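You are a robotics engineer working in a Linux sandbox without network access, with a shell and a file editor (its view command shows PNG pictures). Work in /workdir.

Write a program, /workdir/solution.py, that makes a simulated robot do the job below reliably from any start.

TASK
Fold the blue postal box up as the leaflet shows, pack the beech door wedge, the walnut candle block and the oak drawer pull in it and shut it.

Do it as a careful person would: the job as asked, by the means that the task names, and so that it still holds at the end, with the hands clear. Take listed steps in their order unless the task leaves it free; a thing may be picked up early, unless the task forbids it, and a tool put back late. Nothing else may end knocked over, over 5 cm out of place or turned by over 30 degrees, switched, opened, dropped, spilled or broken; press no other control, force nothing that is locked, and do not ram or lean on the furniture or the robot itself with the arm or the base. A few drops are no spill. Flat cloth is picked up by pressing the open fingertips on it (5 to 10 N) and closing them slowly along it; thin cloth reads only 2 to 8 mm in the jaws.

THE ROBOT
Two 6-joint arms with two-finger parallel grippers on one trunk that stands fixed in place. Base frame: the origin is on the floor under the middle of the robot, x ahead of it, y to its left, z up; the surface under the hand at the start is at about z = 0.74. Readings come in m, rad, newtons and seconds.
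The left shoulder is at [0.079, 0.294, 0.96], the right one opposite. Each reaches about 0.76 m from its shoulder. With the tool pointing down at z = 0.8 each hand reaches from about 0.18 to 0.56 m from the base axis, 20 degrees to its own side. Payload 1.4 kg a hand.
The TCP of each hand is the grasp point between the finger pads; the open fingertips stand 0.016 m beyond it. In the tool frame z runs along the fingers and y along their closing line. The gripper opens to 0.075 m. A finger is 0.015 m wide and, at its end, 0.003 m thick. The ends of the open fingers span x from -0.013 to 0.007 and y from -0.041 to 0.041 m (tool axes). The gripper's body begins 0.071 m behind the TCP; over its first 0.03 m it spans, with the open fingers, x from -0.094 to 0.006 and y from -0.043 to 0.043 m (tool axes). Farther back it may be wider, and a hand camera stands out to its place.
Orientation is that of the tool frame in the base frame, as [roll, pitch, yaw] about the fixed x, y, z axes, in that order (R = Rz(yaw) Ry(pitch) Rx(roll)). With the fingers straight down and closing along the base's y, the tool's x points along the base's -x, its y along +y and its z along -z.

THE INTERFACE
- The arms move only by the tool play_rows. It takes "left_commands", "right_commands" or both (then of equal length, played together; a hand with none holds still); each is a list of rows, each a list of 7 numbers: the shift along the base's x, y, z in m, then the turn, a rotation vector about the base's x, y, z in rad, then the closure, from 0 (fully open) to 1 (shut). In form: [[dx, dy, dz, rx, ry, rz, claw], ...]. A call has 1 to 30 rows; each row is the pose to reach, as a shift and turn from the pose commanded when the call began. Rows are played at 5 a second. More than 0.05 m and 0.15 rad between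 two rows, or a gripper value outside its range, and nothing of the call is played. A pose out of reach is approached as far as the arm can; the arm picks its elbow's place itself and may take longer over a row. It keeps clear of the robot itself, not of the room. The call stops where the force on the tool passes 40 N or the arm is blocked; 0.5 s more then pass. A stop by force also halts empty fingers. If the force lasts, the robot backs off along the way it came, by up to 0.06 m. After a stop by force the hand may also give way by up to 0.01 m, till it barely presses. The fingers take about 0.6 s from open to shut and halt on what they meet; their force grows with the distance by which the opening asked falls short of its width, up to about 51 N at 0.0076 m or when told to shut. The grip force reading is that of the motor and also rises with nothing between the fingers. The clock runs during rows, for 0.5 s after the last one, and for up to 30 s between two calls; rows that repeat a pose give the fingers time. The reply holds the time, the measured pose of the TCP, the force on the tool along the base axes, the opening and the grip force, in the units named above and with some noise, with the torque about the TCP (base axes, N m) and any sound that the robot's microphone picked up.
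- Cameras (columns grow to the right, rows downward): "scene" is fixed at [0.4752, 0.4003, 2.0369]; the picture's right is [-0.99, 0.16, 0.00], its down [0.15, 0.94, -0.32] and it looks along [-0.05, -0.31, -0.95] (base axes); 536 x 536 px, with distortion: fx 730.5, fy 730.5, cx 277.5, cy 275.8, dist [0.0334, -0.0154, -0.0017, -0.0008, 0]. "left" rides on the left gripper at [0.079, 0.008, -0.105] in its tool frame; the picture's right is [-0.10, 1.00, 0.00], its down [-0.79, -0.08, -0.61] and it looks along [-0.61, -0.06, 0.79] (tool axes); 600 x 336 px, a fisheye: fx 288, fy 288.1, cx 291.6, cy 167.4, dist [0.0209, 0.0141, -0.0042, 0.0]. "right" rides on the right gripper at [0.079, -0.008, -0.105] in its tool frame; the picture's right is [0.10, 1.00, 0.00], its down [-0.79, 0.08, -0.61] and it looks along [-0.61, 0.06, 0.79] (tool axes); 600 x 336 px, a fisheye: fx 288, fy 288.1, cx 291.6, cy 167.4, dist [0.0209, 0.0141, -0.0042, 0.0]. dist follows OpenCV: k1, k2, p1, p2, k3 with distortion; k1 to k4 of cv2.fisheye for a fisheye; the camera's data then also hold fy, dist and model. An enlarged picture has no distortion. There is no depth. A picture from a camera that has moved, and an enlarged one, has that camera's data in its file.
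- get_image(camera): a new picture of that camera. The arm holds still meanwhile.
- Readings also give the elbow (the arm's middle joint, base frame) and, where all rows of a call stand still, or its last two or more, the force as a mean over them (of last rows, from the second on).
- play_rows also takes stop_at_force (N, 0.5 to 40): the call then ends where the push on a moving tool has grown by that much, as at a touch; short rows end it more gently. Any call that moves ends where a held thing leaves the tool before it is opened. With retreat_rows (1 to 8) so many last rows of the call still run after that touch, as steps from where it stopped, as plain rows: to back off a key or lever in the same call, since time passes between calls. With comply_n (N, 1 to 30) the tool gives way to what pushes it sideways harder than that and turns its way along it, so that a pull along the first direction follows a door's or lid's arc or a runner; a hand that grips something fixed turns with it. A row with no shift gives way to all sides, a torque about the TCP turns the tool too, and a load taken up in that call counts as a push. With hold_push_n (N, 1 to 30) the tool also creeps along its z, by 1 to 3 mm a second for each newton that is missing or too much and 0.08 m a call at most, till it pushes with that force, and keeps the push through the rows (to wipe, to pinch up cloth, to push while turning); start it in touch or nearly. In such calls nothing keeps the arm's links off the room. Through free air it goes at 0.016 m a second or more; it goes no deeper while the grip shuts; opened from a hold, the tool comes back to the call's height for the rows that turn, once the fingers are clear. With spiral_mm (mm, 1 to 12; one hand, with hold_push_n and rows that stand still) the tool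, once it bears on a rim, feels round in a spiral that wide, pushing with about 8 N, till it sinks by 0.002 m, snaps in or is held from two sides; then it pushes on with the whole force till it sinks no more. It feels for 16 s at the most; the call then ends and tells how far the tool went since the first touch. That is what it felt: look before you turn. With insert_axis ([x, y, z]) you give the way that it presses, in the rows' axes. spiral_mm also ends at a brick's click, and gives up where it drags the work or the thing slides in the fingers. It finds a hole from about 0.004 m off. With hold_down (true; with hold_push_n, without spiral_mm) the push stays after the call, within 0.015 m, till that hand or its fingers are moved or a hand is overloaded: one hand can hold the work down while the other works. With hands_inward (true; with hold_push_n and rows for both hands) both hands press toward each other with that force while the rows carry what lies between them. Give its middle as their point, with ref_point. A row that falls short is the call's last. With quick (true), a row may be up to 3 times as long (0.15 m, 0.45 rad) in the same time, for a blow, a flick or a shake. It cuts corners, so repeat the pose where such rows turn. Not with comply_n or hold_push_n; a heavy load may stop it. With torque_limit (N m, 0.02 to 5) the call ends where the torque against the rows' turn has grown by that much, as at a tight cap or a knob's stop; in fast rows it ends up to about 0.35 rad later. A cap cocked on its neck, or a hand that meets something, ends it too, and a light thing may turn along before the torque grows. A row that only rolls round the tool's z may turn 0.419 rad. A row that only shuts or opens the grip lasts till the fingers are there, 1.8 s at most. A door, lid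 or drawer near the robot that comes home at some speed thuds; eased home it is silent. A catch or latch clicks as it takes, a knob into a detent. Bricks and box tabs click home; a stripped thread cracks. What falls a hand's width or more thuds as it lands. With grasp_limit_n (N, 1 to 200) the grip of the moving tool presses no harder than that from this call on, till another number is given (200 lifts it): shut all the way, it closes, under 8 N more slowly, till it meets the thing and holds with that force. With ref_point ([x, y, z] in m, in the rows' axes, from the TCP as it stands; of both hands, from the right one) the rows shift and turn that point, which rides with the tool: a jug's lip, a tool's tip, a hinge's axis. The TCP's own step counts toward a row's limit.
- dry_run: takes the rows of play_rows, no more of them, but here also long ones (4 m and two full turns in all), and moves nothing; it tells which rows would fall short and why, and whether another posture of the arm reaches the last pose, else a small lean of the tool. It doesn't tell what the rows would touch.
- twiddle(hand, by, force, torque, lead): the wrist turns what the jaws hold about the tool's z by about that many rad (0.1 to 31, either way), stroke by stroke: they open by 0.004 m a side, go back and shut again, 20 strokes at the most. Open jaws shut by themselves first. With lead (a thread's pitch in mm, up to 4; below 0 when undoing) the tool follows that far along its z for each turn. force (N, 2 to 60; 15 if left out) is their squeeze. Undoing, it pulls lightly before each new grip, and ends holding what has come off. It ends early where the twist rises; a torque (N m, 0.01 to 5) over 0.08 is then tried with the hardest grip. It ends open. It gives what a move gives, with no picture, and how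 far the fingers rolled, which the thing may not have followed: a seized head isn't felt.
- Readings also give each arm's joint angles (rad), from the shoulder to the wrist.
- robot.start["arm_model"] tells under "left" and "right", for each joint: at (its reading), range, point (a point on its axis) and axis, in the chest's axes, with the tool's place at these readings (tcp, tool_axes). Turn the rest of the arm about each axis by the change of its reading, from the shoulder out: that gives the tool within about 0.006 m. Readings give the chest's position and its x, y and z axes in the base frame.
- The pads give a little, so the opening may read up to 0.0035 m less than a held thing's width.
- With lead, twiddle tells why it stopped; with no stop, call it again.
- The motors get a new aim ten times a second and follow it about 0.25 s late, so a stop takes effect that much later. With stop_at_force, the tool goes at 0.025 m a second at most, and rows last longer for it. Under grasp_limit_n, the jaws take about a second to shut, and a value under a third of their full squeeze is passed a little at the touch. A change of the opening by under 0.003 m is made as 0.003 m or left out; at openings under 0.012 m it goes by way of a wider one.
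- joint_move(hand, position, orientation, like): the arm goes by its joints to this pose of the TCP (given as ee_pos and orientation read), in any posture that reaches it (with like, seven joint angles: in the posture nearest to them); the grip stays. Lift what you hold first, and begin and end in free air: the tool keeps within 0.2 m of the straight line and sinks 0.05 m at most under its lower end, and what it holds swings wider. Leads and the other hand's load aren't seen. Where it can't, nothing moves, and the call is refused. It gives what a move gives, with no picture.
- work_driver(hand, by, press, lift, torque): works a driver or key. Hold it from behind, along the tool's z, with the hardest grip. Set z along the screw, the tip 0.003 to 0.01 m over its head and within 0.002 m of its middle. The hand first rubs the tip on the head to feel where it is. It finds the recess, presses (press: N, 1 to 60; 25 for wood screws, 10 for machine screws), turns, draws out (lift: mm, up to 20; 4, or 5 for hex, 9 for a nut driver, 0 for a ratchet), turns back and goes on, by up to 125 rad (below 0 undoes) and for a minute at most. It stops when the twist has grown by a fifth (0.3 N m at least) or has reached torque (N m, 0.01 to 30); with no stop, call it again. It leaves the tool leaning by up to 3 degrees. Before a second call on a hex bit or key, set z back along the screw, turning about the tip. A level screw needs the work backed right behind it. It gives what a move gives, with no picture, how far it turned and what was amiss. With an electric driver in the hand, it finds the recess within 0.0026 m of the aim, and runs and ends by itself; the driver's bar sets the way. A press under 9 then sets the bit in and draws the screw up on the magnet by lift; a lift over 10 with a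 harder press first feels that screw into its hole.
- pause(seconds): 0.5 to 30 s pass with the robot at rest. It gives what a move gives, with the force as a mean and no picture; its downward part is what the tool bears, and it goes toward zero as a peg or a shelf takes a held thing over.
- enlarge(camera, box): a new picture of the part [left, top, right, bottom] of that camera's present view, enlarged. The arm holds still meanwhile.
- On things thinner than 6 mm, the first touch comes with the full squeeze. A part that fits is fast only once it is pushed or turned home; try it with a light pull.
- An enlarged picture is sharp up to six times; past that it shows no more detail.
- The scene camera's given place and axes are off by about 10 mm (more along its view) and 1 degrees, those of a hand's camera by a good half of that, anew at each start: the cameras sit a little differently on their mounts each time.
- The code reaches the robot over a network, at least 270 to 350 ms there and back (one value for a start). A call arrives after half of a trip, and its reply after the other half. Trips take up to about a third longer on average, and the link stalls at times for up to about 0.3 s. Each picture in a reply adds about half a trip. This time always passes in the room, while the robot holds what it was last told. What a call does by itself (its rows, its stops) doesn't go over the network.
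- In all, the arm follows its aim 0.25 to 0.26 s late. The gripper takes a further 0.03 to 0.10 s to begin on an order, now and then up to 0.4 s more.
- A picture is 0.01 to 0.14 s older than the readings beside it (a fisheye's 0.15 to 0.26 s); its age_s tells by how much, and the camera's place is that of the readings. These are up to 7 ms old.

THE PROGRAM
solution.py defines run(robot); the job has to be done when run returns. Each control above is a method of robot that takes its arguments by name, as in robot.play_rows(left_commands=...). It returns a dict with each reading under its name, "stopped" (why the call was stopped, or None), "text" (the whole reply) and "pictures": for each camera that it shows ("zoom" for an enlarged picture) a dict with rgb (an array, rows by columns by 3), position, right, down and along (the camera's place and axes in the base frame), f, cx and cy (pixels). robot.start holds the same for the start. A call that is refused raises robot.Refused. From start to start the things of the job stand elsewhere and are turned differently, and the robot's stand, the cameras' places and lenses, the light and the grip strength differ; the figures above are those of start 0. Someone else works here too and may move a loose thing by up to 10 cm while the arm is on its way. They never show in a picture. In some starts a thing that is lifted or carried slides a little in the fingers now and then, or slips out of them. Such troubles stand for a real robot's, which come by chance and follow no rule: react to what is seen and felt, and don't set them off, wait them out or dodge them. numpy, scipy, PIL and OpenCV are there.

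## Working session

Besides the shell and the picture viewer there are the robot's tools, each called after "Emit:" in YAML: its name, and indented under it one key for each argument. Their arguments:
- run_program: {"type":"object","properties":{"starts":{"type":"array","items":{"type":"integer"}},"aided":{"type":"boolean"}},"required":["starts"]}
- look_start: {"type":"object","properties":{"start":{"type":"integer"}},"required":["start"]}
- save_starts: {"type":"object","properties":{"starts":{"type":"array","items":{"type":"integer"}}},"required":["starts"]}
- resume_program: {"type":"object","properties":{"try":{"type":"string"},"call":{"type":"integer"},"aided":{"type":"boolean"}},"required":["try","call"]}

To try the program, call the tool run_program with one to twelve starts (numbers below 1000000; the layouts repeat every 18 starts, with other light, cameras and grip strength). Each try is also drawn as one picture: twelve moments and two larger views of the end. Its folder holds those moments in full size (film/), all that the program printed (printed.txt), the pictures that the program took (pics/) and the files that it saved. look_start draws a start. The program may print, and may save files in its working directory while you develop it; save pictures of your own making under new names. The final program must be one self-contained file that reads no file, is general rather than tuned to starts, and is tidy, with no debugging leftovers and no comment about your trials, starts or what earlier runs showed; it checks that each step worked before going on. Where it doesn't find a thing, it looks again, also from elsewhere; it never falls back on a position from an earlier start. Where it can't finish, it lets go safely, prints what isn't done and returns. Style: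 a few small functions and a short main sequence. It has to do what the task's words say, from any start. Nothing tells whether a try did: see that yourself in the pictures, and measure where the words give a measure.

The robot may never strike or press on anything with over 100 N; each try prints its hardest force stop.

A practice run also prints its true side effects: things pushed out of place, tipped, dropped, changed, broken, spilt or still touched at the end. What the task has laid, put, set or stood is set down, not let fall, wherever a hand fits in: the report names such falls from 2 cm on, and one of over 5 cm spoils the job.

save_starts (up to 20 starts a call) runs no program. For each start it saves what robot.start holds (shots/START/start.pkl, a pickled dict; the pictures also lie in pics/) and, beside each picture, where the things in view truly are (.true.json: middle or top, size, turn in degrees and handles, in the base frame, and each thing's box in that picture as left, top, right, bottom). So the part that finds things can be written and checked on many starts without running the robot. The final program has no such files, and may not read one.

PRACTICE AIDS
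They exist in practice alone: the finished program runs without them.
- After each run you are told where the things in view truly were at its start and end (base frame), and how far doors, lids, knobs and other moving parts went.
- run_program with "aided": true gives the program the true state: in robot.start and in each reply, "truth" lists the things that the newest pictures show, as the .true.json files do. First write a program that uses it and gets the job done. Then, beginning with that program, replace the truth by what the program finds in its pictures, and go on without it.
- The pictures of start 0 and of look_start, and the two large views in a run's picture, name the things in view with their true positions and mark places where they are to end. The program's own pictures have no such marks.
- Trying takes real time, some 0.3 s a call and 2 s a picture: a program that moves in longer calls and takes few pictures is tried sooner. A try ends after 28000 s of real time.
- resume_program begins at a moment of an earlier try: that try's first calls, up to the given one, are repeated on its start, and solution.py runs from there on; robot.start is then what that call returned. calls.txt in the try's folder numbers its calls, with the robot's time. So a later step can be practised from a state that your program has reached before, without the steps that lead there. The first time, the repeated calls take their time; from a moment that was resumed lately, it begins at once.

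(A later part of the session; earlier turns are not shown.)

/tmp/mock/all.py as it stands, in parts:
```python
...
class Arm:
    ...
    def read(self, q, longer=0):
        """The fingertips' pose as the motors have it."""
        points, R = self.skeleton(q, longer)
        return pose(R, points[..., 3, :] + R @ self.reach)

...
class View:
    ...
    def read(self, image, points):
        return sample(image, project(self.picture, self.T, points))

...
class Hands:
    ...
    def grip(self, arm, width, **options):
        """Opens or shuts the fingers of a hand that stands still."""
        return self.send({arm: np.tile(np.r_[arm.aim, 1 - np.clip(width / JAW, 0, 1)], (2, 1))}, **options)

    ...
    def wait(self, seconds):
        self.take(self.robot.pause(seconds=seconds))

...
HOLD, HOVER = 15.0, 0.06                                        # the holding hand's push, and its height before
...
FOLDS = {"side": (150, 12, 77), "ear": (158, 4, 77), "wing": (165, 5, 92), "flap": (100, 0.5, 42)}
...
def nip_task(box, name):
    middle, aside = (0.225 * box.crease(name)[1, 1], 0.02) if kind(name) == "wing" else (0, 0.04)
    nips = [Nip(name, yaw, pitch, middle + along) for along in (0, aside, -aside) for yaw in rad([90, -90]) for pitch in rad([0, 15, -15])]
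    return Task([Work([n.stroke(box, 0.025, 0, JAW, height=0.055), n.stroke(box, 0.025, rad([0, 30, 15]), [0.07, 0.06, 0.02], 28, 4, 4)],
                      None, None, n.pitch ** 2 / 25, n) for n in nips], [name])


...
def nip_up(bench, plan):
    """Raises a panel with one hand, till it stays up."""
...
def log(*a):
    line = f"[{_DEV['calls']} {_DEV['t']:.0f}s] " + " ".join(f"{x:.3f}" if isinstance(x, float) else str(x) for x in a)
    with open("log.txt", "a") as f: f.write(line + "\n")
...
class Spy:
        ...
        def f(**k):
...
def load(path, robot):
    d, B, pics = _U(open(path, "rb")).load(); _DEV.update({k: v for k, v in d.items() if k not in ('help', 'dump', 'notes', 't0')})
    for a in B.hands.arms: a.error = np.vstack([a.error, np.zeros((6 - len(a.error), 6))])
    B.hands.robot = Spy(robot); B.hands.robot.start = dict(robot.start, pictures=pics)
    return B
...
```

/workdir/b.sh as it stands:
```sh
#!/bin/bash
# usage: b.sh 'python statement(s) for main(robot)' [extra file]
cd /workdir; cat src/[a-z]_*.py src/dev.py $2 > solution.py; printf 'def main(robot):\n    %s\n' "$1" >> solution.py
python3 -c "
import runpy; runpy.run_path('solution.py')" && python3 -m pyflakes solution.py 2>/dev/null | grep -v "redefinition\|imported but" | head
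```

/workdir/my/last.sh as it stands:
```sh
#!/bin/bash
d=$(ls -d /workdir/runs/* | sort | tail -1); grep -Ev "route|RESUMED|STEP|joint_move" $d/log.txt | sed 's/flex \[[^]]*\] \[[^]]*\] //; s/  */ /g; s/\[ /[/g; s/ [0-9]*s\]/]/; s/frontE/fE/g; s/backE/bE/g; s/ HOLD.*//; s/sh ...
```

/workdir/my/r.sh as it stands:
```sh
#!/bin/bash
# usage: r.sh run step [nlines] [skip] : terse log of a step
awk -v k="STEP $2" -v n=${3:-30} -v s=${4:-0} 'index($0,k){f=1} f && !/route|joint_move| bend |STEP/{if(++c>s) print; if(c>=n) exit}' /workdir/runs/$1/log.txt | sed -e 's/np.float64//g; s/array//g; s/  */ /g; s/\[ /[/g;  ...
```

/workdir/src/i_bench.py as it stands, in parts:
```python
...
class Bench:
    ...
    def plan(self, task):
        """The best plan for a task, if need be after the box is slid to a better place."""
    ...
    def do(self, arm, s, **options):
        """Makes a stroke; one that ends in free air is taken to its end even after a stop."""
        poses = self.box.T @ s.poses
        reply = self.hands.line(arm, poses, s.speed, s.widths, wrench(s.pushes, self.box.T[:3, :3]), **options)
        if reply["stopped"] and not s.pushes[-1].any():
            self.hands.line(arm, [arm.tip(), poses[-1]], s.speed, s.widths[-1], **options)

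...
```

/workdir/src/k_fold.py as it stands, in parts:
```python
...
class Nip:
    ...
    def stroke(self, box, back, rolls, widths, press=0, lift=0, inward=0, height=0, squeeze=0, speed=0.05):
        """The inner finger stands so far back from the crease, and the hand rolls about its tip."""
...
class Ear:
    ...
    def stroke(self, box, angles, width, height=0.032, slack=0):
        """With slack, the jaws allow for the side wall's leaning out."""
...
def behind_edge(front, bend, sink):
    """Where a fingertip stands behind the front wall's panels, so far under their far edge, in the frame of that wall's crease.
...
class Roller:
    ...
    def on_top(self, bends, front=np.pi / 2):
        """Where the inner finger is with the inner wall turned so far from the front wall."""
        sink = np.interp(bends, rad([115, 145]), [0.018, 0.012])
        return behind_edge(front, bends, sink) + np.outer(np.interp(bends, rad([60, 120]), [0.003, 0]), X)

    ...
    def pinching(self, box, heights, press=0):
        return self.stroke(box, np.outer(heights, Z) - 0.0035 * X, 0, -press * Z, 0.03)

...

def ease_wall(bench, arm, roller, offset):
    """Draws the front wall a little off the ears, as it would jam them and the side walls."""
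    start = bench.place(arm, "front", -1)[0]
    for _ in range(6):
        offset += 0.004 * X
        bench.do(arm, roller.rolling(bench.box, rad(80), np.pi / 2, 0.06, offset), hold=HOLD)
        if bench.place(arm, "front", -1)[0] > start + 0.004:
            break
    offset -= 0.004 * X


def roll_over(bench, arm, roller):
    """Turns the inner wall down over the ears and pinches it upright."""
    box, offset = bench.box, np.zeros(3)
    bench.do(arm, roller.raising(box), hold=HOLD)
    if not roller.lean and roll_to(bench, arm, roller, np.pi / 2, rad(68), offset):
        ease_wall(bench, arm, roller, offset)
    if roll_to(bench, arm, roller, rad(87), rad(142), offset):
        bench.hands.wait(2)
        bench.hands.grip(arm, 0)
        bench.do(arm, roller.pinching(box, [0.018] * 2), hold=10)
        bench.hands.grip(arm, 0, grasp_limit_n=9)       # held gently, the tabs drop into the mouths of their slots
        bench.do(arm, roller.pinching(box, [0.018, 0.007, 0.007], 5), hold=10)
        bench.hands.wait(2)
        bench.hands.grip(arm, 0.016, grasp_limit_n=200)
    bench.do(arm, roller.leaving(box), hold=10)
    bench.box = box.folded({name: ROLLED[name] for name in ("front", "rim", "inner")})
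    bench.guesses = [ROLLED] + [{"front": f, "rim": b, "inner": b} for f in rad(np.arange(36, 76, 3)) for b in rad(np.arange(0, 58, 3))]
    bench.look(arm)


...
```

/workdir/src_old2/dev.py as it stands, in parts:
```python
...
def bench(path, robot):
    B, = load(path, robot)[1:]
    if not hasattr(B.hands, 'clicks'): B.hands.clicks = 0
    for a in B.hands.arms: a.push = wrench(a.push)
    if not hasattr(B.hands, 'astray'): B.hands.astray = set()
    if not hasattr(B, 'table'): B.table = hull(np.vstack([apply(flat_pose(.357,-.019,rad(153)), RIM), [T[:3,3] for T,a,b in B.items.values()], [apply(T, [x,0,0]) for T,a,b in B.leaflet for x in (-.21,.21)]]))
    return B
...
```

```bash
cd /workdir; f() { my/r.sh $1 4 $2 0 150 | grep -E "^\[[0-9]+\] at" | tail -n +$3 | head -$4 | sed -E 's/^\[[0-9]+\] at \[-?[0-9]+ /[/; s/ box=.*//; s/off \[-?[0-9]+ /o[/; s/F \[-?[0-9]+ /F[/; s/side/s/g; s/inner/i/; s/front/f/; s/ w50//' ; }; for s in 7 15 4 11; do echo "== $s"; f 066_start$s 60 7 12; done
```

```text
== 7
[-78 65] o[9 2] F[-9 6] w49 f=92 rim=57 i=12 s+=82 fE+=102 s-=82 fE-=102
[-78 63] o[6 6] F[-8 8] w49 rim=58 i=14 fE-=103
[-78 62] o[4 9] F[-5 9] w49 rim=59 i=15 s+=83 fE+=103 s-=83
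[-77 59] o[3 11] F[-10 10] w49 i=22
[-77 57] o[2 15] F[-9 10] w49 rim=58 i=30 s+=84 s-=84
[-77 55] o[0 18] F[-9 11] w49 i=32
[-77 54] o[-2 23] F[-11 13] w49 i=34
[-77 53] o[-3 27] F[-11 14] w49 f=91 i=36 s+=85 s-=85
[-77 52] o[-5 30] F[-11 16] w49 i=40 fE+=102 fE-=102
[-71 46] o[0 31] F[-9 14] w49 rim=48 i=61 s+=86 fE+=100 s-=86 fE-=100
[-69 3] o[-1 2] F[-5 6] w33 f=88 rim=77 i=75 s+=88 fE+=89 s-=88 fE-=89
[-77 8] o[1 -14] F[12 -7] w8 f=90 rim=66.2 i=113.8 back=1 fE+=90 fE-=90
== 15
[-75 60] o[6 5] F[-3 8] rim=60 i=18 s+=83 fE+=102 s-=83 fE-=103
[-75 56] o[5 9] F[2 10] f=91 rim=61 i=24 s+=84 s-=84
[-75 52] o[5 10] F[1 12] rim=68 i=25 s+=86 s-=86 fE-=102
[-75 50] o[4 15] F[0 15] rim=66 i=31 fE-=101
[-82 25] o[-3 -3] F[1 6] f=88 rim=97 i=48 s+=90 fE+=90 s-=90 fE-=90
[-74 24] o[4 3] F[-5 7] w17 f=90 rim=85 i=77 s+=89 s-=89
[-75 23] o[3 13] F[-2 16] w18 rim=86
[-83 94] o[-1 1] F[-1 -3] w70 f=52 rim=54 i=44 fE+=89 fE-=83
[-57 53] o[6 4] F[3 -3] w47 f=91 rim=48 i=43 fE+=96 fE-=96
[-67 43] o[1 0] F[3 7] w41 f=84 rim=47 i=56 s+=83 fE+=93 s-=83 fE-=88
[-70 32] o[-2 -5] F[-2 4] w38 f=86 rim=62 i=65 s+=86 fE+=89 s-=86 fE-=89
[-71 25] o[0 -1] F[-6 3] w26 f=88 rim=78 i=72 s+=88 s-=88
== 4
[-78 55] o[5 5] F[0 9] w51 rim=67 i=13 s+=84 fE+=101 s-=84 fE-=102
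[-78 47] o[4 3] F[0 8] w51 f=89 rim=84 s+=89 fE+=98 s-=89
[-77 41] o[3 8] F[0 11] w51 rim=92 i=14 s+=90 fE+=95 s-=92 fE-=100
[-70 39] o[4 19] F[-4 16] w32 f=87 rim=94 i=16 fE+=91 fE-=96
[-71 36] o[4 25] F[0 19] w32 rim=92 i=25 s+=89 fE+=89 fE-=94
[-74 8] o[4 5] F[2 7] w28 f=89 rim=95 i=65 s+=90 fE+=90 s-=90 fE-=90
[-79 12] o[-1 -8] F[2 -9] w8 f=90 rim=71.9 i=108.4 s+=88 s-=88
[-78 6] o[0 -3] F[2 9] w9 rim=73.1 i=107.0
[-85 90] o[-3 -1] F[-1 -4] w70 rim=76.7 i=102.2 s+=89? s-=89?
[-73 69] o[2 2] F[0 -4] w4 rim=81.0 i=98.1
[210 -4] o[5 -5] F[0 28] w65 wing+=1
[208 7] o[3 -5] F[1 23] w63 wing+=26
== 11
[-76 61] o[12 1] F[-6 4] rim=68 i=15 s+=84 s-=84
[-79 52] o[8 -1] F[1 7] f=82 rim=85 i=16 s+=88 fE+=89 s-=88 fE-=89
[-79 47] o[6 4] F[0 8] rim=91 i=17 s+=90 s-=90
[-80 41] o[6 12] F[1 10] f=84 rim=82 i=39
[-74 24] o[5 6] F[-6 5] w30 f=88 rim=97 i=50 fE+=90 fE-=90
[-78 30] o[0 9] F[2 -4] w9 f=90 rim=71.8 i=108.3 back=1 lid=1 s+=88 s-=88
[-80 22] o[-2 12] F[-3 13] w9 rim=76.7 i=103.6 back=0 lid=0 s+=89 s-=89
[-82 94] o[-1 1] F[0 -4] w70 rim=78.7 i=100.3
[-74 70] o[2 1] F[4 -2] w3 rim=80.5 i=98.6
[294 -5] o[1 -4] F[5 21] w66
[292 5] o[-1 -4] F[2 17] w59 flap=24
[300 27] o[1 1] F[0 -3] w75 flap=7
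```

```bash
cd /workdir; grep -oE "side[+-]=1[4-9][0-9]" runs/*/log.txt | sort | uniq -c | sort -t= -k2 -n | tail -20; ls; ls my
```

```text
      1 runs/032_start6/log.txt:side-=140
      1 runs/032_start6/log.txt:side+=142
      1 runs/033_start6/log.txt:side+=142
b.sh
build.sh
my
pics
runs
shots
solution.py
src
src_old
src_old2
start0
O6.pkl
a.png
an1.py
an10.py
an2.py
an3.py
an4.py
an5.py
an6.py
an7.py
an8.py
an9.py
an_body.py
an_cal.py
b.png
blank.png
blank.py
cam.py
e10.py
e11.py
e12.py
e13.py
e14.py
e15.py
e16.py
e17.py
e18.py
e19.py
e2.py
e20.py
e21.py
e22.py
e23.py
e24.py
e3.py
e4.py
e5.py
e6.py
e7.py
e8.py
e9.py
ex1.py
exp1.py
fit.py
g.sh
kin.py
l.sh
last.sh
lid.py
lid_old.py
m1.py
m2.py
m3.py
mock.py
mock_all.sh
mont0.png
mont1.png
nip.py
nipstat.py
off.py
one.py
p.sh
pack.py
probe.py
r.sh
s.sh
t1.py
t_items.py
tab.py
tmp.py
top.py
top0.png
top1.png
vv.py
x.py
z.py
```

```bash
cd /workdir; my/r.sh 066_start4 1 44 0 130 | tail -22
```

```text
[78] NIP side- 29 12 2 toward 0.87 far 0.38 pitch 15
[79] at [-96 43 -5] off [0 3 -8] F [-2 -1 17] w64 side-=31
[80] at [-85 42 7] off [4 2 -12] F [-8 3 14] w44 side-=75 box=(327, 201, -165)
[81] at [-104 40 30] off [-1 0 0] F [0 2 -5] w74 side-=36 box=(323, 198, -165)
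[83] look 0.62 0.4s moved 11 err 0.4 -0.9 -0.1 | 
[83] NIP side- 36 12 2 toward 0.85 far 0.37 pitch 15
[84] at [-91 43 -5] off [2 3 -8] F [-4 1 18] w64 front=0 side-=42 box=(324, 199, -165)
[85] at [-76 42 6] off [9 2 -12] F [-6 3 16] w42 side-=96
[86] at [-65 43 -2] off [4 3 -10] F [-6 1 23] w16 side-=135 bE-=-1 fE-=-1
[88] at [-101 41 29] off [-1 1 0] F [0 1 -4] w73 front=1 side-=82 bE-=0 fE-=0 box=(319, 197, -165)
[90] look 0.65 0.4s moved 5 err 1.0 -0.2 -0.1 | 
[91] plan ['side+'] -0.012 left p[99. 40. 60.] cam -90 lean 15 to 90
[91] SLIDE from [0.297 0.207 -163.506] to [0.38 0.06 -175.507]
[93] item err beech [1. 0. -0.] [(0.754, 0)]
[93] refit beech [0. 0. 0.] [0.75]
[94] item err walnut [0. 0. 179.] [(0.754, 0)]
[94] refit walnut [0. -0.75 0. ] [0.87]
[95] item err oak [1. 0. 0.] [(0.754, 0)]
[95] refit oak [-0.75 0. 1.492] [0.76]
[95] plan ['floor'] 0.020 left p[-91. -0. 84.] cam -90 lean 0 to -180
[98] look 0.64 0.1s moved 2 err 0.3 1.6 -0.1 | 
[105] look 0.65 0.1s moved 6 err -2.8 2.1 -0.2 | box=(398, 50, -177)
```

```bash
cd /workdir; cat my/one.py; cat > my/x.py <<'E'
def probe(robot):
    B = load('/workdir/runs/066_start4/ck_1.pkl', robot)
    FOLDS["side"] = (155, 6, 87)
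    for name in ("side+", "side-"):
        try: nip_up(B, B.plan(nip_task(B.box, name)))
        except Failed as e: log('F', e)
E
./b.sh 'probe(robot)' my/x.py
```

```text
def attempt(bench, step, tries=1):
    try: step(bench); return True
    except Failed as e: log('PRINT', e); return False
```

Emit:
resume_program:
  try: "066_start4"
  call: 141
  aided: true

```text
start 4: the program ran to its end; ended at 446 s after 46 calls; force stops 0; side effects: none; picture: runs/067_start4/film.png
truly, at the start (base frame, m): blue postal box middle [0.365, 0.217, 0.741], turned -168.0 degrees; beech door wedge middle [0.561, 0.518, 0.754], turned -9.0 degrees; blue postal box inside top [0.365, 0.215, 0.743], turned -168.0 degrees; walnut candle block middle [0.432, 0.48, 0.754], turned -143.0 degrees; oak drawer pull middle [0.32, 0.482, 0.754], turned -32.0 degrees; blue postal box right back ear middle [0.278, 0.088, 0.741], turned to 0.0 degrees (shut 90.0, open 0.0); blue postal box right lid wing middle [0.311, -0.013, 0.741], turned to 0.0 degrees (shut 90.0, open 0.0); blue postal box lid middle [0.41, 0.012, 0.741], turned to 0.0 degrees (shut 90.0, open 0.0); blue postal box back wall middle [0.388, 0.112, 0.741], turned to -0.0 degrees (shut 90.0, open 0.0); blue postal box right side middle [0.255, 0.193, 0.741], turned to -0.0 degrees (shut 90.0, open 0.0); blue postal box lid flap middle [0.43, -0.083, 0.741], turned to 0.0 degrees (shut 90.0, open 0.0); blue postal box inner wall middle [0.33, 0.377, 0.741], turned to -0.0 degrees (shut 90.0, open 0.0); blue postal box left lid wing middle [0.51, 0.031, 0.741], turned to 0.0 degrees (shut 90.0, open 0.0); blue postal box left back ear middle [0.497, 0.136, 0.741], turned to 0.0 degrees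 (shut 90.0, open 0.0); blue postal box right front ear middle [0.233, 0.298, 0.741], turned to -0.0 degrees (shut 90.0, open 0.0); blue postal box wall top middle [0.336, 0.35, 0.741], turned to -0.0 degrees (shut 90.0, open 0.0)
truly, at the end (base frame, m): blue postal box middle [0.368, 0.043, 0.741], turned -164.0 degrees; beech door wedge middle [0.561, 0.518, 0.754], turned -9.0 degrees; walnut candle block middle [0.432, 0.48, 0.754], turned -143.0 degrees; oak drawer pull middle [0.32, 0.482, 0.754], turned -32.0 degrees; blue postal box left side middle [0.455, 0.067, 0.767], turned to 81.5 degrees (shut 90.0, open 0.0); blue postal box left front ear middle [0.426, 0.171, 0.767], turned to -0.8 degrees (shut 90.0, open 0.0); blue postal box front wall middle [0.339, 0.146, 0.742], turned to 0.3 degrees (shut 90.0, open 0.0); blue postal box wall top middle [0.331, 0.174, 0.742], turned to -0.1 degrees (shut 90.0, open 0.0); blue postal box left back ear middle [0.484, -0.036, 0.767], turned to -0.8 degrees (shut 90.0, open 0.0); blue postal box inner wall middle [0.324, 0.201, 0.742], turned to -0.1 degrees (shut 90.0, open 0.0); blue postal box right side middle [0.281, 0.018, 0.767], turned to 80.8 degrees (shut 90.0, open 0.0); blue postal box back wall middle [0.397, -0.061, 0.742], turned to 0.1 degrees (shut 90.0, open 0.0); blue postal box right front ear middle [0.251, 0.122, 0.767], turned to -1.1 degrees (shut 90.0, open 0.0); blue postal box right back ear middle [0.309, -0.085, 0.767], turned to -1.1 degrees (shut 90.0, open 0.0); blue postal box left lid wing middle [0.523, -0.135, 0.742], turned to 0.0 degrees (shut 90.0, open 0.0); blue postal box lid middle [0.424, -0.159, 0.742], turned to -0.2 degrees (shut 90.0, open 0.0)
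truly, parts that move: blue postal box right back ear turns from 90 (shut) to 0 (open) degrees: 0 at the start, -4.9 to 0.2 on the way, -1.1 at the end; blue postal box right lid wing turns from 90 (shut) to 0 (open) degrees: 0 at the start, 0 to 0.1 on the way, 0.1 at the end; blue postal box lid turns from 90 (shut) to 0 (open) degrees: 0 at the start, -0.4 to 0 on the way, -0.2 at the end; blue postal box back wall turns from 90 (shut) to 0 (open) degrees: -0 at the start, -0.6 to 0.3 on the way, 0.1 at the end; blue postal box right side turns from 90 (shut) to 0 (open) degrees: -0 at the start, -0 to 137 on the way, 80.8 at the end; blue postal box lid flap turns from 90 (shut) to 0 (open) degrees: 0 at the start, 0 to 0 on the way, -0 at the end; blue postal box inner wall turns from 90 (shut) to 0 (open) degrees: -0 at the start, -0.1 to -0 on the way, -0.1 at the end; blue postal box left lid wing turns from 90 (shut) to 0 (open) degrees: 0 at the start, 0 to 0 on the way, 0 at the end
```

```bash
cd /workdir; my/last.sh 130 60 | grep -v "item err\|refit" | tail -22
```

```text
[154] at [69 0 27] off [0 0 -1] F [-1 -1 -4] w74 side+=81 bE+=-1 fE+=-1
[156] look 0.67 0.2s moved 3 err -0.1 -2.0 -0.1 | 
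[157] F a panel doesn't come up
[157] plan ['side-'] 0.001 left p[-99. -40. 60.] cam -90 lean 15 to 90
[157] SLIDE from [0.371 0.067 -174.796] to [0.36 0.06 -162.795]
[161] plan ['floor'] 0.020 left p[91. -0. 84.] cam -90 lean 0 to -180
[164] look 0.75 0.1s moved 2 err -0.0 0.3 -0.1 | 
[171] look 0.71 0.1s moved 6 err -0.5 -1.7 -0.1 | box=(372, 45, -165.0, 0)
[171] slid [4.277 0.43 -0.316]
[171] plan ['side-'] 0.011 left p[-99. -40. 60.] cam -90 lean 15 to 90
[174] look 0.64 0.1s moved 1 err 0.2 -0.7 -0.2 | 
[174] NIP side- 81 12 2 toward 0.75 far 0.42 pitch 15
[175] at [-63 -37 -5] off [0 3 -8] F [-4 0 18] w56 side-=82 box=(374, 45, -165.0, 0)
[176] at [-53 -38 1] off [-4 2 -8] F [-6 2 17] w39 side-=136 bE-=-2 fE-=-2 box=(373, 45, -165.0, 0)
[178] at [-70 -39 31] off [-1 1 1] F [-1 2 -4] w74 side-=82 bE-=-1 fE-=-1
[180] look 0.54 0.2s moved 1 err 0.2 -1.3 0.0 | 
[180] NIP side- 82 12 2 toward 0.71 far 0.40 pitch 15
[181] at [-62 -37 -5] off [1 3 -9] F [-4 1 19] w55 side-=84 box=(374, 45, -165.0, 0)
[182] at [-54 -37 1] off [-4 3 -8] F [-6 2 17] w38 side-=136 bE-=-3 fE-=-3
[184] at [-70 -41 30] off [-1 -1 0] F [0 1 -3] w74 side-=82 bE-=-1 fE-=-1 box=(368, 43, -164.0, 0)
[186] look 0.55 0.2s moved 6 err 0.2 -1.2 -0.2 | 
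[187] F a panel doesn't come up
```

```bash
cd /workdir; cat > my/f.sh <<'E'
#!/bin/bash
# usage: f.sh run step from count : terse 'at' lines
awk -v k="STEP $2" 'index($0,k){f=1;next} /STEP|CHECKPOINT/{f=0} f' /workdir/runs/$1/log.txt | grep -E "\] +at |PRINT|TEXT" | sed -E 's/flex \[[^]]*\] \[[^]]*\] //; s/  */ /g; s/\[ /[/g; s/^\[[0-9]+ [0-9]+s\] (at )?//; s/^\[-?[0-9]+ /[/; s/ box=.*//; s/off \[-?[0-9]+ /o[/; s/F \[-?[0-9]+ /F[/; s/side/s/g; s/inner/i/; s/front/f/g; s/ w50//; s/ (back|lid|backE.)=[-0-9]+\??//g; s/PRINT.*/PRINT/' | tail -n +$3 | head -$4 | cut -c1-${5:-90}
E
chmod +x my/f.sh; for s in 0 1 3 13 14; do echo "== $s"; my/f.sh 066_start$s 4 8 14 | tail -9; done; echo == 5;  my/f.sh 066_start5 4 7 14; echo == 7; my/f.sh 066_start7 4 18 5
```

```text
== 0
[-75 46] o[8 22] F[-2 20] i=25 s+=90 s-=91 fE-=108
[-76 43] o[10 32] F[0 25] i=30 s+=91 fE+=105 s-=92 fE-=107
[-68 40] o[11 38] F[-5 27] w32 rim=75 i=38 fE+=104 fE-=105
[-72 1] o[9 4] F[4 8] w30 f=89 rim=97 i=61 s+=90 fE+=90 s-=90 fE-=90
[-79 11] o[-1 -10] F[1 -8] w8 f=90 rim=69.2 i=110.9 s+=89 s-=89
[-80 3] o[-2 -7] F[0 6] w9 rim=70.5 i=109.5 s+=88 s-=88
[-84 94] o[-2 1] F[0 -4] w70 rim=73.1 i=105.8
TEXT ['heard: click, click']
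[-74 71] o[2 2] F[0 -4] w2 rim=82.0 i=97.1 s+=89 s-=89
== 1
[-84 49] o[1 4] F[-1 12] f=82 rim=92 i=15 s+=91 fE+=95 s-=90 fE-=92
[-83 45] o[-2 9] F[-1 13] f=83 rim=85 i=31 s+=92 s-=91
[-76 42] o[-4 18] F[-1 17] w34 f=84 rim=80 i=43 fE+=94 s-=90 fE-=89
[-74 14] o[-3 0] F[0 6] w31 f=89 rim=95 i=59 s+=90 fE+=90 fE-=90
[-80 14] o[-2 -7] F[1 -6] w8 f=90 rim=71.0 i=109.2 s+=88 s-=88
[-80 11] o[-2 1] F[0 10] w9 rim=73.1 i=107.1
[-88 95] o[-6 2] F[-1 -4] w70 rim=75.1 i=103.9
TEXT ['heard: click, click']
[-75 70] o[1 1] F[-1 -4] w2 rim=82.7 i=96.5 s+=89 s-=89
== 3
[-78 47] o[10 1] F[0 8] w51 f=83 rim=93 i=13 s+=91 fE+=94 s-=90 fE-=90
[-78 45] o[9 9] F[0 11] w51 f=84 rim=91 i=18 fE-=89
[-72 39] o[8 16] F[-4 12] w33 f=86 rim=86 i=37 s+=92 fE+=93
[-76 15] o[6 3] F[4 8] w29 f=89 rim=97 i=63 s+=90 fE+=90 fE-=90
[-78 20] o[0 -1] F[-1 -6] w8 f=90 rim=71.6 i=108.5 s+=88 s-=88
[-79 15] o[-1 5] F[-2 11] w9 rim=74.5 i=105.8
[-83 94] o[-1 1] F[0 -4] w70 rim=78.0 i=101.0 s+=89? s-=89?
TEXT ['heard: click, click']
[-75 71] o[0 2] F[0 -3] w3 rim=80.9 i=98.2
== 13
[-83 48] o[0 5] F[-2 12] rim=89 i=20 s+=90 fE+=92 s-=91 fE-=94
[-81 44] o[0 15] F[1 13] f=83 rim=84 i=34 s+=91 s-=92
[-71 16] o[1 -2] F[1 6] w32 f=88 rim=97 i=52 s+=90 fE+=90 s-=90 fE-=90
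[-79 17] o[-1 -4] F[4 0] w8 f=90 rim=68.6 i=111.4 s+=89 s-=89
[-79 15] o[-1 5] F[0 12] w9 rim=70.8 i=109.3
TEXT ['stopped in row 1 (right hand): the force on the tool passed its limit at 40 N (the 
[-83 93] o[-2 0] F[1 -5] w70 rim=75.0 i=103.9
TEXT ['heard: click, click']
[-77 70] o[-2 1] F[-2 -3] w4 rim=81.2 i=97.9
== 14
[-81 46] o[7 6] F[-1 12] w51 f=84 rim=92 i=16 s+=91 fE+=93 s-=91 fE-=97
[-81 44] o[7 17] F[0 16] w51 rim=89 i=24 s-=92 fE-=96
[-74 18] o[4 -1] F[1 6] w33 f=89 rim=97 i=54 s+=90 fE+=90 s-=90 fE-=90
[-79 17] o[-1 -4] F[-2 -5] w8 f=90 rim=71.0 i=109.2 s+=88 s-=88
[-79 16] o[-1 6] F[-1 11] w9 rim=71.9 i=108.2
TEXT ['stopped in row 1 (right hand): the force on the tool passed its limit at 40 N (the 
[-82 92] o[-1 -1] F[1 -3] w70 rim=75.3 i=103.6
TEXT ['heard: click, click']
[-75 70] o[0 1] F[-1 -4] w2 rim=83.7 i=95.4 s+=89 s-=89
== 5
[-74 57] o[13 6] F[1 10] w51 rim=66 i=14 s+=84 fE+=107 s-=82 fE-=112
[-74 54] o[13 10] F[1 12] w51 rim=67 i=17 s-=84 fE-=113
[-75 47] o[13 8] F[1 11] w51 f=91 rim=79 i=18 s+=89 s-=90
[-75 46] o[13 16] F[1 15] w51 rim=80 s+=90 s-=91
[-75 44] o[13 20] F[0 16] w51 rim=81 i=20 s-=92
[-74 43] o[17 31] F[1 21] w51 s+=91 fE-=112
[-74 41] o[19 38] F[1 25] w51 rim=80 i=22
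[-66 41] o[21 42] F[-5 24] w35 rim=78 i=27 fE+=106 fE-=110
[-67 41] o[23 42] F[3 19] w35 rim=77 i=29 fE+=103 fE-=109
[-67 40] o[24 42] F[4 18] w35 rim=76 i=30 fE+=96 fE-=108
[-67 40] o[26 42] F[3 18] w34 f=90 i=33 s+=88 fE+=94 fE-=107
[-77 92] o[4 1] F[2 -3] w70 f=52 rim=45 i=15 s+=82 fE+=91 fE-=92
PRINT
[-71 78] o[7 1] F[-7 0] w45 f=83 rim=53 i=16
== 7
[-77 8] o[1 -14] F[12 -7] w8 f=90 rim=66.2 i=113.8 fE+=90 fE-=90
[-78 5] o[0 -6] F[1 8] w9 rim=66.5 i=113.4
[-81 95] o[0 0] F[0 -4] w70 f=53 rim=43 i=67 s+=82 fE+=88 fE-=88
PRINT
[-58 50] o[4 2] F[2 -2] w46 f=90 rim=36 i=61 fE+=93 fE-=93
```

```bash
cd /workdir; echo == 5;  my/f.sh 066_start5 4 20 40 80 | awk 'NR<=36' | paste - - | column -t -s$'\t' | cut -c1-170; echo == 7; my/f.sh 066_start7 4 22 32 80 | paste - - | column -t -s$'\t' | cut -c1-170
```

```text
== 5
== 7bash: column: command not found
bash: column: command not found
```

```bash
cd /workdir; echo == 5;  my/f.sh 066_start5 4 20 15 80; echo ..;  my/f.sh 066_start5 4 35 12 80; echo == 7; my/f.sh 066_start7 4 22 14 80; echo == 2; my/f.sh 066_start2 4 19 16 80
```

```text
== 5
[-71 78] o[7 1] F[-7 0] w45 f=83 rim=53 i=16
[-68 62] o[5 -4] F[-3 6] w51 rim=63 i=26 s+=83 fE+=94
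[-72 63] o[9 -5] F[5 1] w51 f=79 rim=64 fE+=89
[-75 65] o[9 -3] F[6 1] w51 f=76 rim=66 fE+=87 s-=83
[-73 59] o[8 1] F[0 8] w51 f=78 rim=64 i=33 fE+=90
[-76 50] o[6 -1] F[4 6] w51 f=74 rim=78 i=34 s+=89 fE+=88 s-=89
[-76 47] o[6 6] F[2 10] w51 f=75 i=36 s+=90 fE+=89 s-=90
[-76 40] o[8 12] F[2 14] w51 f=78 rim=52 i=72
[-79 16] o[0 -1] F[-2 3] w30 f=88 rim=80 i=83 s+=88 fE+=90 s-=88
[-79 18] o[-1 -3] F[0 -6] w8 f=90 rim=69.0 i=111.1
[-79 15] o[-1 5] F[-1 12] w9 rim=69.7 i=110.4
[-78 94] o[4 1] F[1 -4] w70 f=52 rim=45 i=65 s+=82 fE+=88
PRINT
[-59 50] o[4 2] F[0 -1] w46 f=91 rim=40 i=59 fE+=95
[-69 37] o[-2 -4] F[3 6] w43 f=85 rim=37 i=77 s+=83 fE+=89 s-=84
..
[-74 23] o[-5 -4] F[-2 3] w36 f=88 rim=58 i=88 s+=86 s-=86
[-79 21] o[-1 2] F[-6 2] w8 f=90 rim=71.4 i=108.8 s+=88 fE+=90 s-=88
[-78 20] o[0 12] F[0 15] w9 rim=71.8 i=108.4
[-83 93] o[-2 2] F[0 -3] w70 f=52 rim=46 i=66 s+=82 fE+=88 s-=82
PRINT
[-57 52] o[6 3] F[-2 4] w46 f=91 rim=39 i=59 fE+=94 fE-=95
[-68 39] o[-1 -2] F[2 6] w40 f=84 rim=36 i=77 s+=83 fE+=89 s-=83 fE-=89
[-71 29] o[-4 -6] F[-1 2] w38 f=87 rim=50 i=88 s+=86 s-=86
[-71 26] o[-1 -2] F[-2 4] w30 f=88 rim=57 i=93
[-78 25] o[0 4] F[2 10] w8 f=90 rim=70.7 i=109.4 s+=88 fE+=90 s-=88 fE-=90
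[-77 22] o[1 12] F[1 15] w9 rim=71.4 i=108.7
[-80 94] o[2 1] F[0 -4] w70 f=52 rim=46 i=66 s+=82 fE+=88 fE-=88
== 7
[-58 50] o[4 2] F[2 -2] w46 f=90 rim=36 i=61 fE+=93 fE-=93
[-68 39] o[0 -2] F[2 7] w41 f=86 rim=31 i=79 fE+=90 s-=82 fE-=89
[-70 31] o[-2 -3] F[-4 5] w38 f=88 rim=38 i=89 s+=84 fE+=89 s-=84
TEXT ['stopped in row 5 (left hand): the held thing left the tool; the commanded
[-71 32] o[0 7] F[0 0] w28 rim=42.0 i=99.1 s+=85 s-=85
TEXT ['stopped in row 4 (left hand): the held thing left the tool; the commanded
[-70 22] o[1 3] F[1 0] w28 f=89 rim=51.5 i=99.5 s+=86 s-=86
[-77 21] o[1 1] F[9 -2] w8 f=90 rim=61.0 i=118.5 s+=88 fE+=90 s-=88 fE-=90
[-77 20] o[1 12] F[0 13] w8 rim=60.8 i=118.7
TEXT ['stopped in row 2 (left hand): the force on the tool passed its limit at 4
[-82 92] o[-1 0] F[0 -3] w70 f=53 rim=41 i=70 s+=82 fE+=88 fE-=88
PRINT
[-57 56] o[5 7] F[2 0] w46 f=91 rim=35 i=63 fE+=95 fE-=95
[-71 44] o[1 1] F[6 2] w49 f=77 rim=37 i=69 fE+=90 s-=82 fE-=87
== 2
PRINT
[-73 50] o[-10 0] F[-2 2] f=67 rim=2 i=88 fE+=92 s-=81 fE-=84
[-93 35] o[-25 -7] F[-3 16] f=43 rim=24 i=93 s+=79 s-=82 fE-=83
[-84 36] o[-23 9] F[-8 11] f=61 s+=85 fE+=119 s-=86 fE-=109
[-80 36] o[-20 14] F[-7 12] f=67 s+=90 fE+=128 s-=89 fE-=118
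[-82 35] o[-20 18] F[2 18] f=65 rim=27 s+=92 fE+=127 s-=91 fE-=114
[-81 35] o[-19 23] F[0 20] 
[-81 35] o[-18 27] F[1 22] 
[-81 34] o[-17 31] F[1 24] 
[-82 34] o[-17 35] F[1 25] f=64 fE+=126 fE-=113
[-82 34] o[-17 38] F[0 28] 
[-82 34] o[-16 38] F[0 27] 
[-82 34] o[-16 38] F[1 28] fE-=112
[-83 33] o[-16 37] F[1 27] rim=28
[-80 92] o[1 -1] F[1 -4] w70 f=53 i=54 fE+=92 fE-=83
PRINT
```

```bash
cd /workdir; python3 - <<'E'
def sub(f, a, b):
    s = open(f).read(); assert s.count(a) == 1, (f, a, s.count(a)); open(f, 'w').write(s.replace(a, b))
s = open('src/k_fold.py').read()
a = s.index('def ease_wall('); b = s.index('def roll_over(')
s = s[:a] + '''def press_ears(bench, arm, roller, offset):
    """Presses the top down on the ears, which rights the side walls; the front wall is drawn off, lest it jam them."""
    place = bench.place(arm, "front", -1) * [1, 0, 1]
    out, farthest = place[0] + 0.004, place[0] + 0.011
    for _ in range(9):
        aim = np.array([out, 0, place[2] - 0.007])
        bench.do(arm, roller.stroke(bench.box, aim + offset, 0.05, [0.5, 0, -5], side=-X), hold=HOLD)
        place = bench.place(arm, "front", -1) * [1, 0, 1]
        log("   PRESS place", np.round(place * 1e3)[::2], "out", round(out * 1e3), "offset", np.round(offset * 1e3)[::2])
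        offset += (aim - place) * [0.9, 0, 0.5]
        if place[2] < 0.045:
            break
        if place[2] > aim[2] + 0.004:
            out = np.clip(place[0] + 0.003, out, farthest)


''' + s[b:]
open('src/k_fold.py', 'w').write(s)
sub('src/k_fold.py', "        ease_wall(bench, arm, roller, offset)", "        press_ears(bench, arm, roller, offset)")
sub('src/k_fold.py', "[0.018, 0.012])\n        return behind_edge(front, bends, sink)", "[0.014, 0.012])\n        return behind_edge(front, bends, sink)")
sub('src/k_fold.py', '''        bench.hands.wait(2)
        bench.hands.grip(arm, 0)
        bench.do(arm, roller.pinching(box, [0.018] * 2), hold=10)
''', '''        bench.do(arm, roller.stroke(box, [[-0.012, 0, 0.01]], 0.03), hold=HOLD)
        bench.hands.wait(2)
        bench.hands.grip(arm, 0)
        bench.do(arm, roller.pinching(box, [0.012, 0.018, 0.018], -4), hold=10)
''')
E
for s in 1 3 4 8 13; do echo "== $s"; my/f.sh 066_start$s 10 1 32 120 | tail -n +4 | head -25 | sed 's/ w73//; s/ w10//; s/flap/fl/; s/wing/w/g' | paste - - | cut -c1-170 > /tmp/o_$s; done; grep -E "STEP 10" -A45 runs/066_start4/log.txt | grep -v "route\|joint_move" | sed -E 's/flex \[[^]]*\] \[[^]]*\] //; s/  */ /g; s/\[ /[/g; s/ [0-9]*s\]/]/; s/backE/bE/g; s/frontE/fE/g' | cut -c1-150 | head -40
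```

```text
== 1
== 3
== 4
== 8
== 13
[480] STEP 10 shutting the lid
[480] plan ['back'] 0.018 right p[0. 295. 100.] cam 0 lean 31 to 90 HOLD p[0. -80. 52.] cam -0 lean 32 to -90
[483] LOOK share 0.65 0.1s moved 6 err -1.5 -5.0 -0.5 front:-4 wing+:-3 side-:+5 wing-:+4 | 
[485] at [0 183 165] off [0 -6 4] F [1 2 -4] w0 back=58 lid=2
[486] at [0 77 190] off [0 -5 2] F [9 5 -1] w0 back=87 lid=6
[487] at [0 53 149] off [0 0 -1] F [-1 2 4] w28 rim=81.2 inner=97.9 back=90 lid=21
[488] at [1 60 95] off [1 -3 6] F [0 -1 4] w73 rim=81.3 inner=97.8 lid=40 bE+=90 bE-=90
[489] at [0 62 85] off [0 -4 7] F [0 0 4] w73 lid=43
[490] at [0 -131 94] off [0 0 1] F [-1 2 -4] w10 lid=44
[491] at [0 62 72] off [0 -5 8] F [0 -1 4] w73 lid=51
[492] at [0 61 64] off [0 -5 8] F [0 1 5] w73 lid=57
[493] at [2 -99 91] off [2 -3 -1] F [0 -3 2] w9 lid=60 flap=50 box=(417, 58, -178.0, 0)
[493] at [-2 50 62] off [-2 -2 7] F [9 6 4] w73 
[494] at [2 -84 82] off [2 -3 -2] F [-1 -4 2] w9 lid=57 flap=80 box=(417, 59, -178.0, 0)
[494] at [-3 52 66] off [-3 1 9] F [-2 4 0] w72 
[495] at [2 -75 79] off [2 -2 -3] F [2 -5 2] w9 lid=56 flap=93
[495] at [-2 52 66] off [-2 0 10] F [7 7 6] w72 
[496] at [2 -74 78] off [2 -2 -4] F [2 -5 2] w9 flap=95
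[496] at [-2 52 66] off [-2 0 11] F [6 7 6] w73 
[497] at [2 -74 66] off [2 -1 -5] F [1 -2 1] w9 lid=60 flap=99
[497] at [-3 49 62] off [-3 -3 13] F [1 5 9] w73 
[498] at [2 -75 57] off [2 -2 -3] F [1 -2 2] w9 lid=63 flap=101
[498] at [-3 48 58] off [-3 -4 14] F [1 5 10] w73 
[499] at [2 -74 56] off [2 -1 -4] F [1 -3 3] w9 lid=64
[499] at [-3 48 56] off [-3 -4 18] F [3 6 15] w73 
[500] at [2 -74 56] off [2 -1 -4] F [2 -2 1] w9 box=(417, 60, -178.0, 0)
[500] at [-3 47 55] off [-3 -5 20] F [3 8 18] w73 
[501] at [2 -74 56] off [2 -1 -4] F [0 -3 3] w9 
[501] at [-3 47 54] off [-3 -5 19] F [1 5 20] w73 
[502] at [3 -106 70] off [3 -10 -8] F [1 -1 -6] w9 back=86 lid=75 flap=39 bE+=89 bE-=89
[502] at [-2 48 49] off [-2 -6 14] F [-3 -1 10] w73 
[503] at [0 -126 109] off [0 -1 0] F [-1 1 -4] w10 back=87 lid=89 flap=27 wing+=92 bE+=90 wing-=95 box=(417, 56, -178.0, 0)
[504] at [-3 60 34] off [-3 6 -3] F [1 0 9] w73 lid=90 flap=26
[506] at [-2 94 113] off [-2 1 0] F [0 -1 -4] w73 back=59 lid=57 flap=30 bE+=87 bE-=87 box=(416, 56, -178.0, 0)
[508] LOOK share 0.65 0.7s moved 5 err -2.6 3.8 0.1 back:+6 lid:-10 flap:+9 | 
[508] PRINT the lid doesn't stay shut
[515] look share 0.48 0.1s moved 5 err -2.2 4.7 -0.4 | back=52? lid=55? bE+=86? bE-=86?
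[515] plan ['back'] 0.017 right p[-0. 93. 148.] cam 0 lean 31 to 90 HOLD p[0. -80. 52.] cam -0 lean 32 to -90
[519] LOOK share 0.48 0.1s moved 1 err -1.1 5.0 -0.1 back:+6 flap:+4 | 
[521] at [2 50 153] off [2 -3 4] F [0 0 4] w28 lid=61
```

```bash
cd /workdir; g() { grep -E "STEP 10" -A$2 runs/$1/log.txt | grep -v "route\|joint_move\|STEP" | sed -E 's/flex \[[^]]*\] \[[^]]*\] //; s/  */ /g; s/\[ /[/g; s/^\[[0-9]* [0-9]*s\] (at )?//; s/backE/bE/g; s/frontE/fE/g; s/ box=.*//; s/ (bE.|rim|inner)=[0-9.]+\??//g; s/off /o/; s/share //' | cut -c1-120; }; g 066_start8 32 | sed -n '1,2p;7,24p'; g 066_start1 42 | sed -n '1,2p;7,26p'
```

```text
plan ['back'] 0.018 right p[-0. 291. 106.] cam 0 lean 31 to 90 HOLD p[-0. -80. 52.] cam -0 lean 32 to -90
look 0.66 0.1s moved 1 err 0.7 -0.6 -0.1 rim:-10 fE+:-3 fE-:-3 | 
[0 62 85] o[0 -4 6] F [0 -1 5] w72 lid=45
[-1 -133 94] o[-1 -2 0] F [1 1 -3] w10
[0 62 72] o[0 -5 8] F [1 -1 5] w72 lid=52
[0 60 65] o[0 -6 8] F [2 1 5] w73 lid=58
[2 -101 88] o[2 -5 -4] F [9 -6 0] w10 lid=64 flap=56 fE-=90
[-1 54 60] o[-1 2 5] F [9 6 4] w72 
[2 -84 80] o[2 -3 -4] F [8 -5 0] w10 lid=61 flap=86
[-2 55 63] o[-2 4 5] F [1 5 -2] w72 
[2 -73 79] o[2 -1 -3] F [9 -6 0] w10 lid=59 flap=101
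[-1 55 65] o[-1 3 6] F [0 5 -1] w72 
[1 -70 80] o[1 2 -2] F [6 -5 0] w10 flap=106
[-2 55 65] o[-2 3 7] F [0 4 0] w72 
[1 -70 68] o[1 3 -3] F [0 -1 2] w10 lid=63 flap=108
[-2 53 61] o[-2 1 8] F [-1 4 7] w72 
[2 -71 58] o[2 2 -2] F [-1 0 2] w10 lid=67
[-2 51 56] o[-2 0 8] F [-1 5 8] w72 
[2 -71 58] o[2 2 -2] F [-1 -1 3] w10 
[-2 52 55] o[-2 0 12] F [1 5 14] w72 
plan ['back'] 0.016 left p[30. 294. 103.] cam 172 lean 34 to 63 HOLD p[-0. -80. 52.] cam -180 lean 32 to -90
look 0.62 0.1s moved 1 err -1.4 0.9 0.1 front:-4 rim:-15 | 
[30 61 89] o[0 -4 9] F [-1 -1 5] w73 lid=44
TEXT ['stopped in row 7 (right hand): the held thing left the tool; the commanded pose is now the measured one']
[1 -131 93] o[1 0 -1] F [1 -2 3] w10 back=69 lid=24 fE+=90
[28 68 64] o[-2 1 1] F [1 1 3] w73 back=66
[27 64 61] o[-3 1 -2] F [-7 6 2] w73 back=68
[0 -91 93] o[0 5 1] F [8 -2 -2] w10 back=66 lid=22
[30 51 65] o[0 -1 -1] F [-7 7 2] w73 
[-3 -68 88] o[-3 13 4] F [7 -2 -2] w10
[30 51 66] o[0 -1 0] F [-7 6 2] w73 
[-3 -56 87] o[-3 17 5] F [7 -3 -1] w10 
[30 51 66] o[0 -1 0] F [-4 5 1] w73 
[-4 -54 88] o[-4 18 6] F [3 -2 -2] w10 
[30 51 65] o[0 -1 -1] F [-5 5 2] w73 
[-3 -56 77] o[-3 16 6] F [0 1 3] w10 back=64
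[31 50 60] o[1 -2 -1] F [2 1 4] w73 
[-2 -56 67] o[-2 16 7] F [1 1 3] w10 back=61
[30 53 51] o[0 1 -6] F [1 1 4] w73 
[-2 -56 66] o[-2 16 6] F [0 0 3] w10 back=56 lid=21
[31 59 31] o[1 7 -20] F [1 1 4] w73 
[1 -99 79] o[1 -3 0] F [0 1 -4] w10 back=54
```

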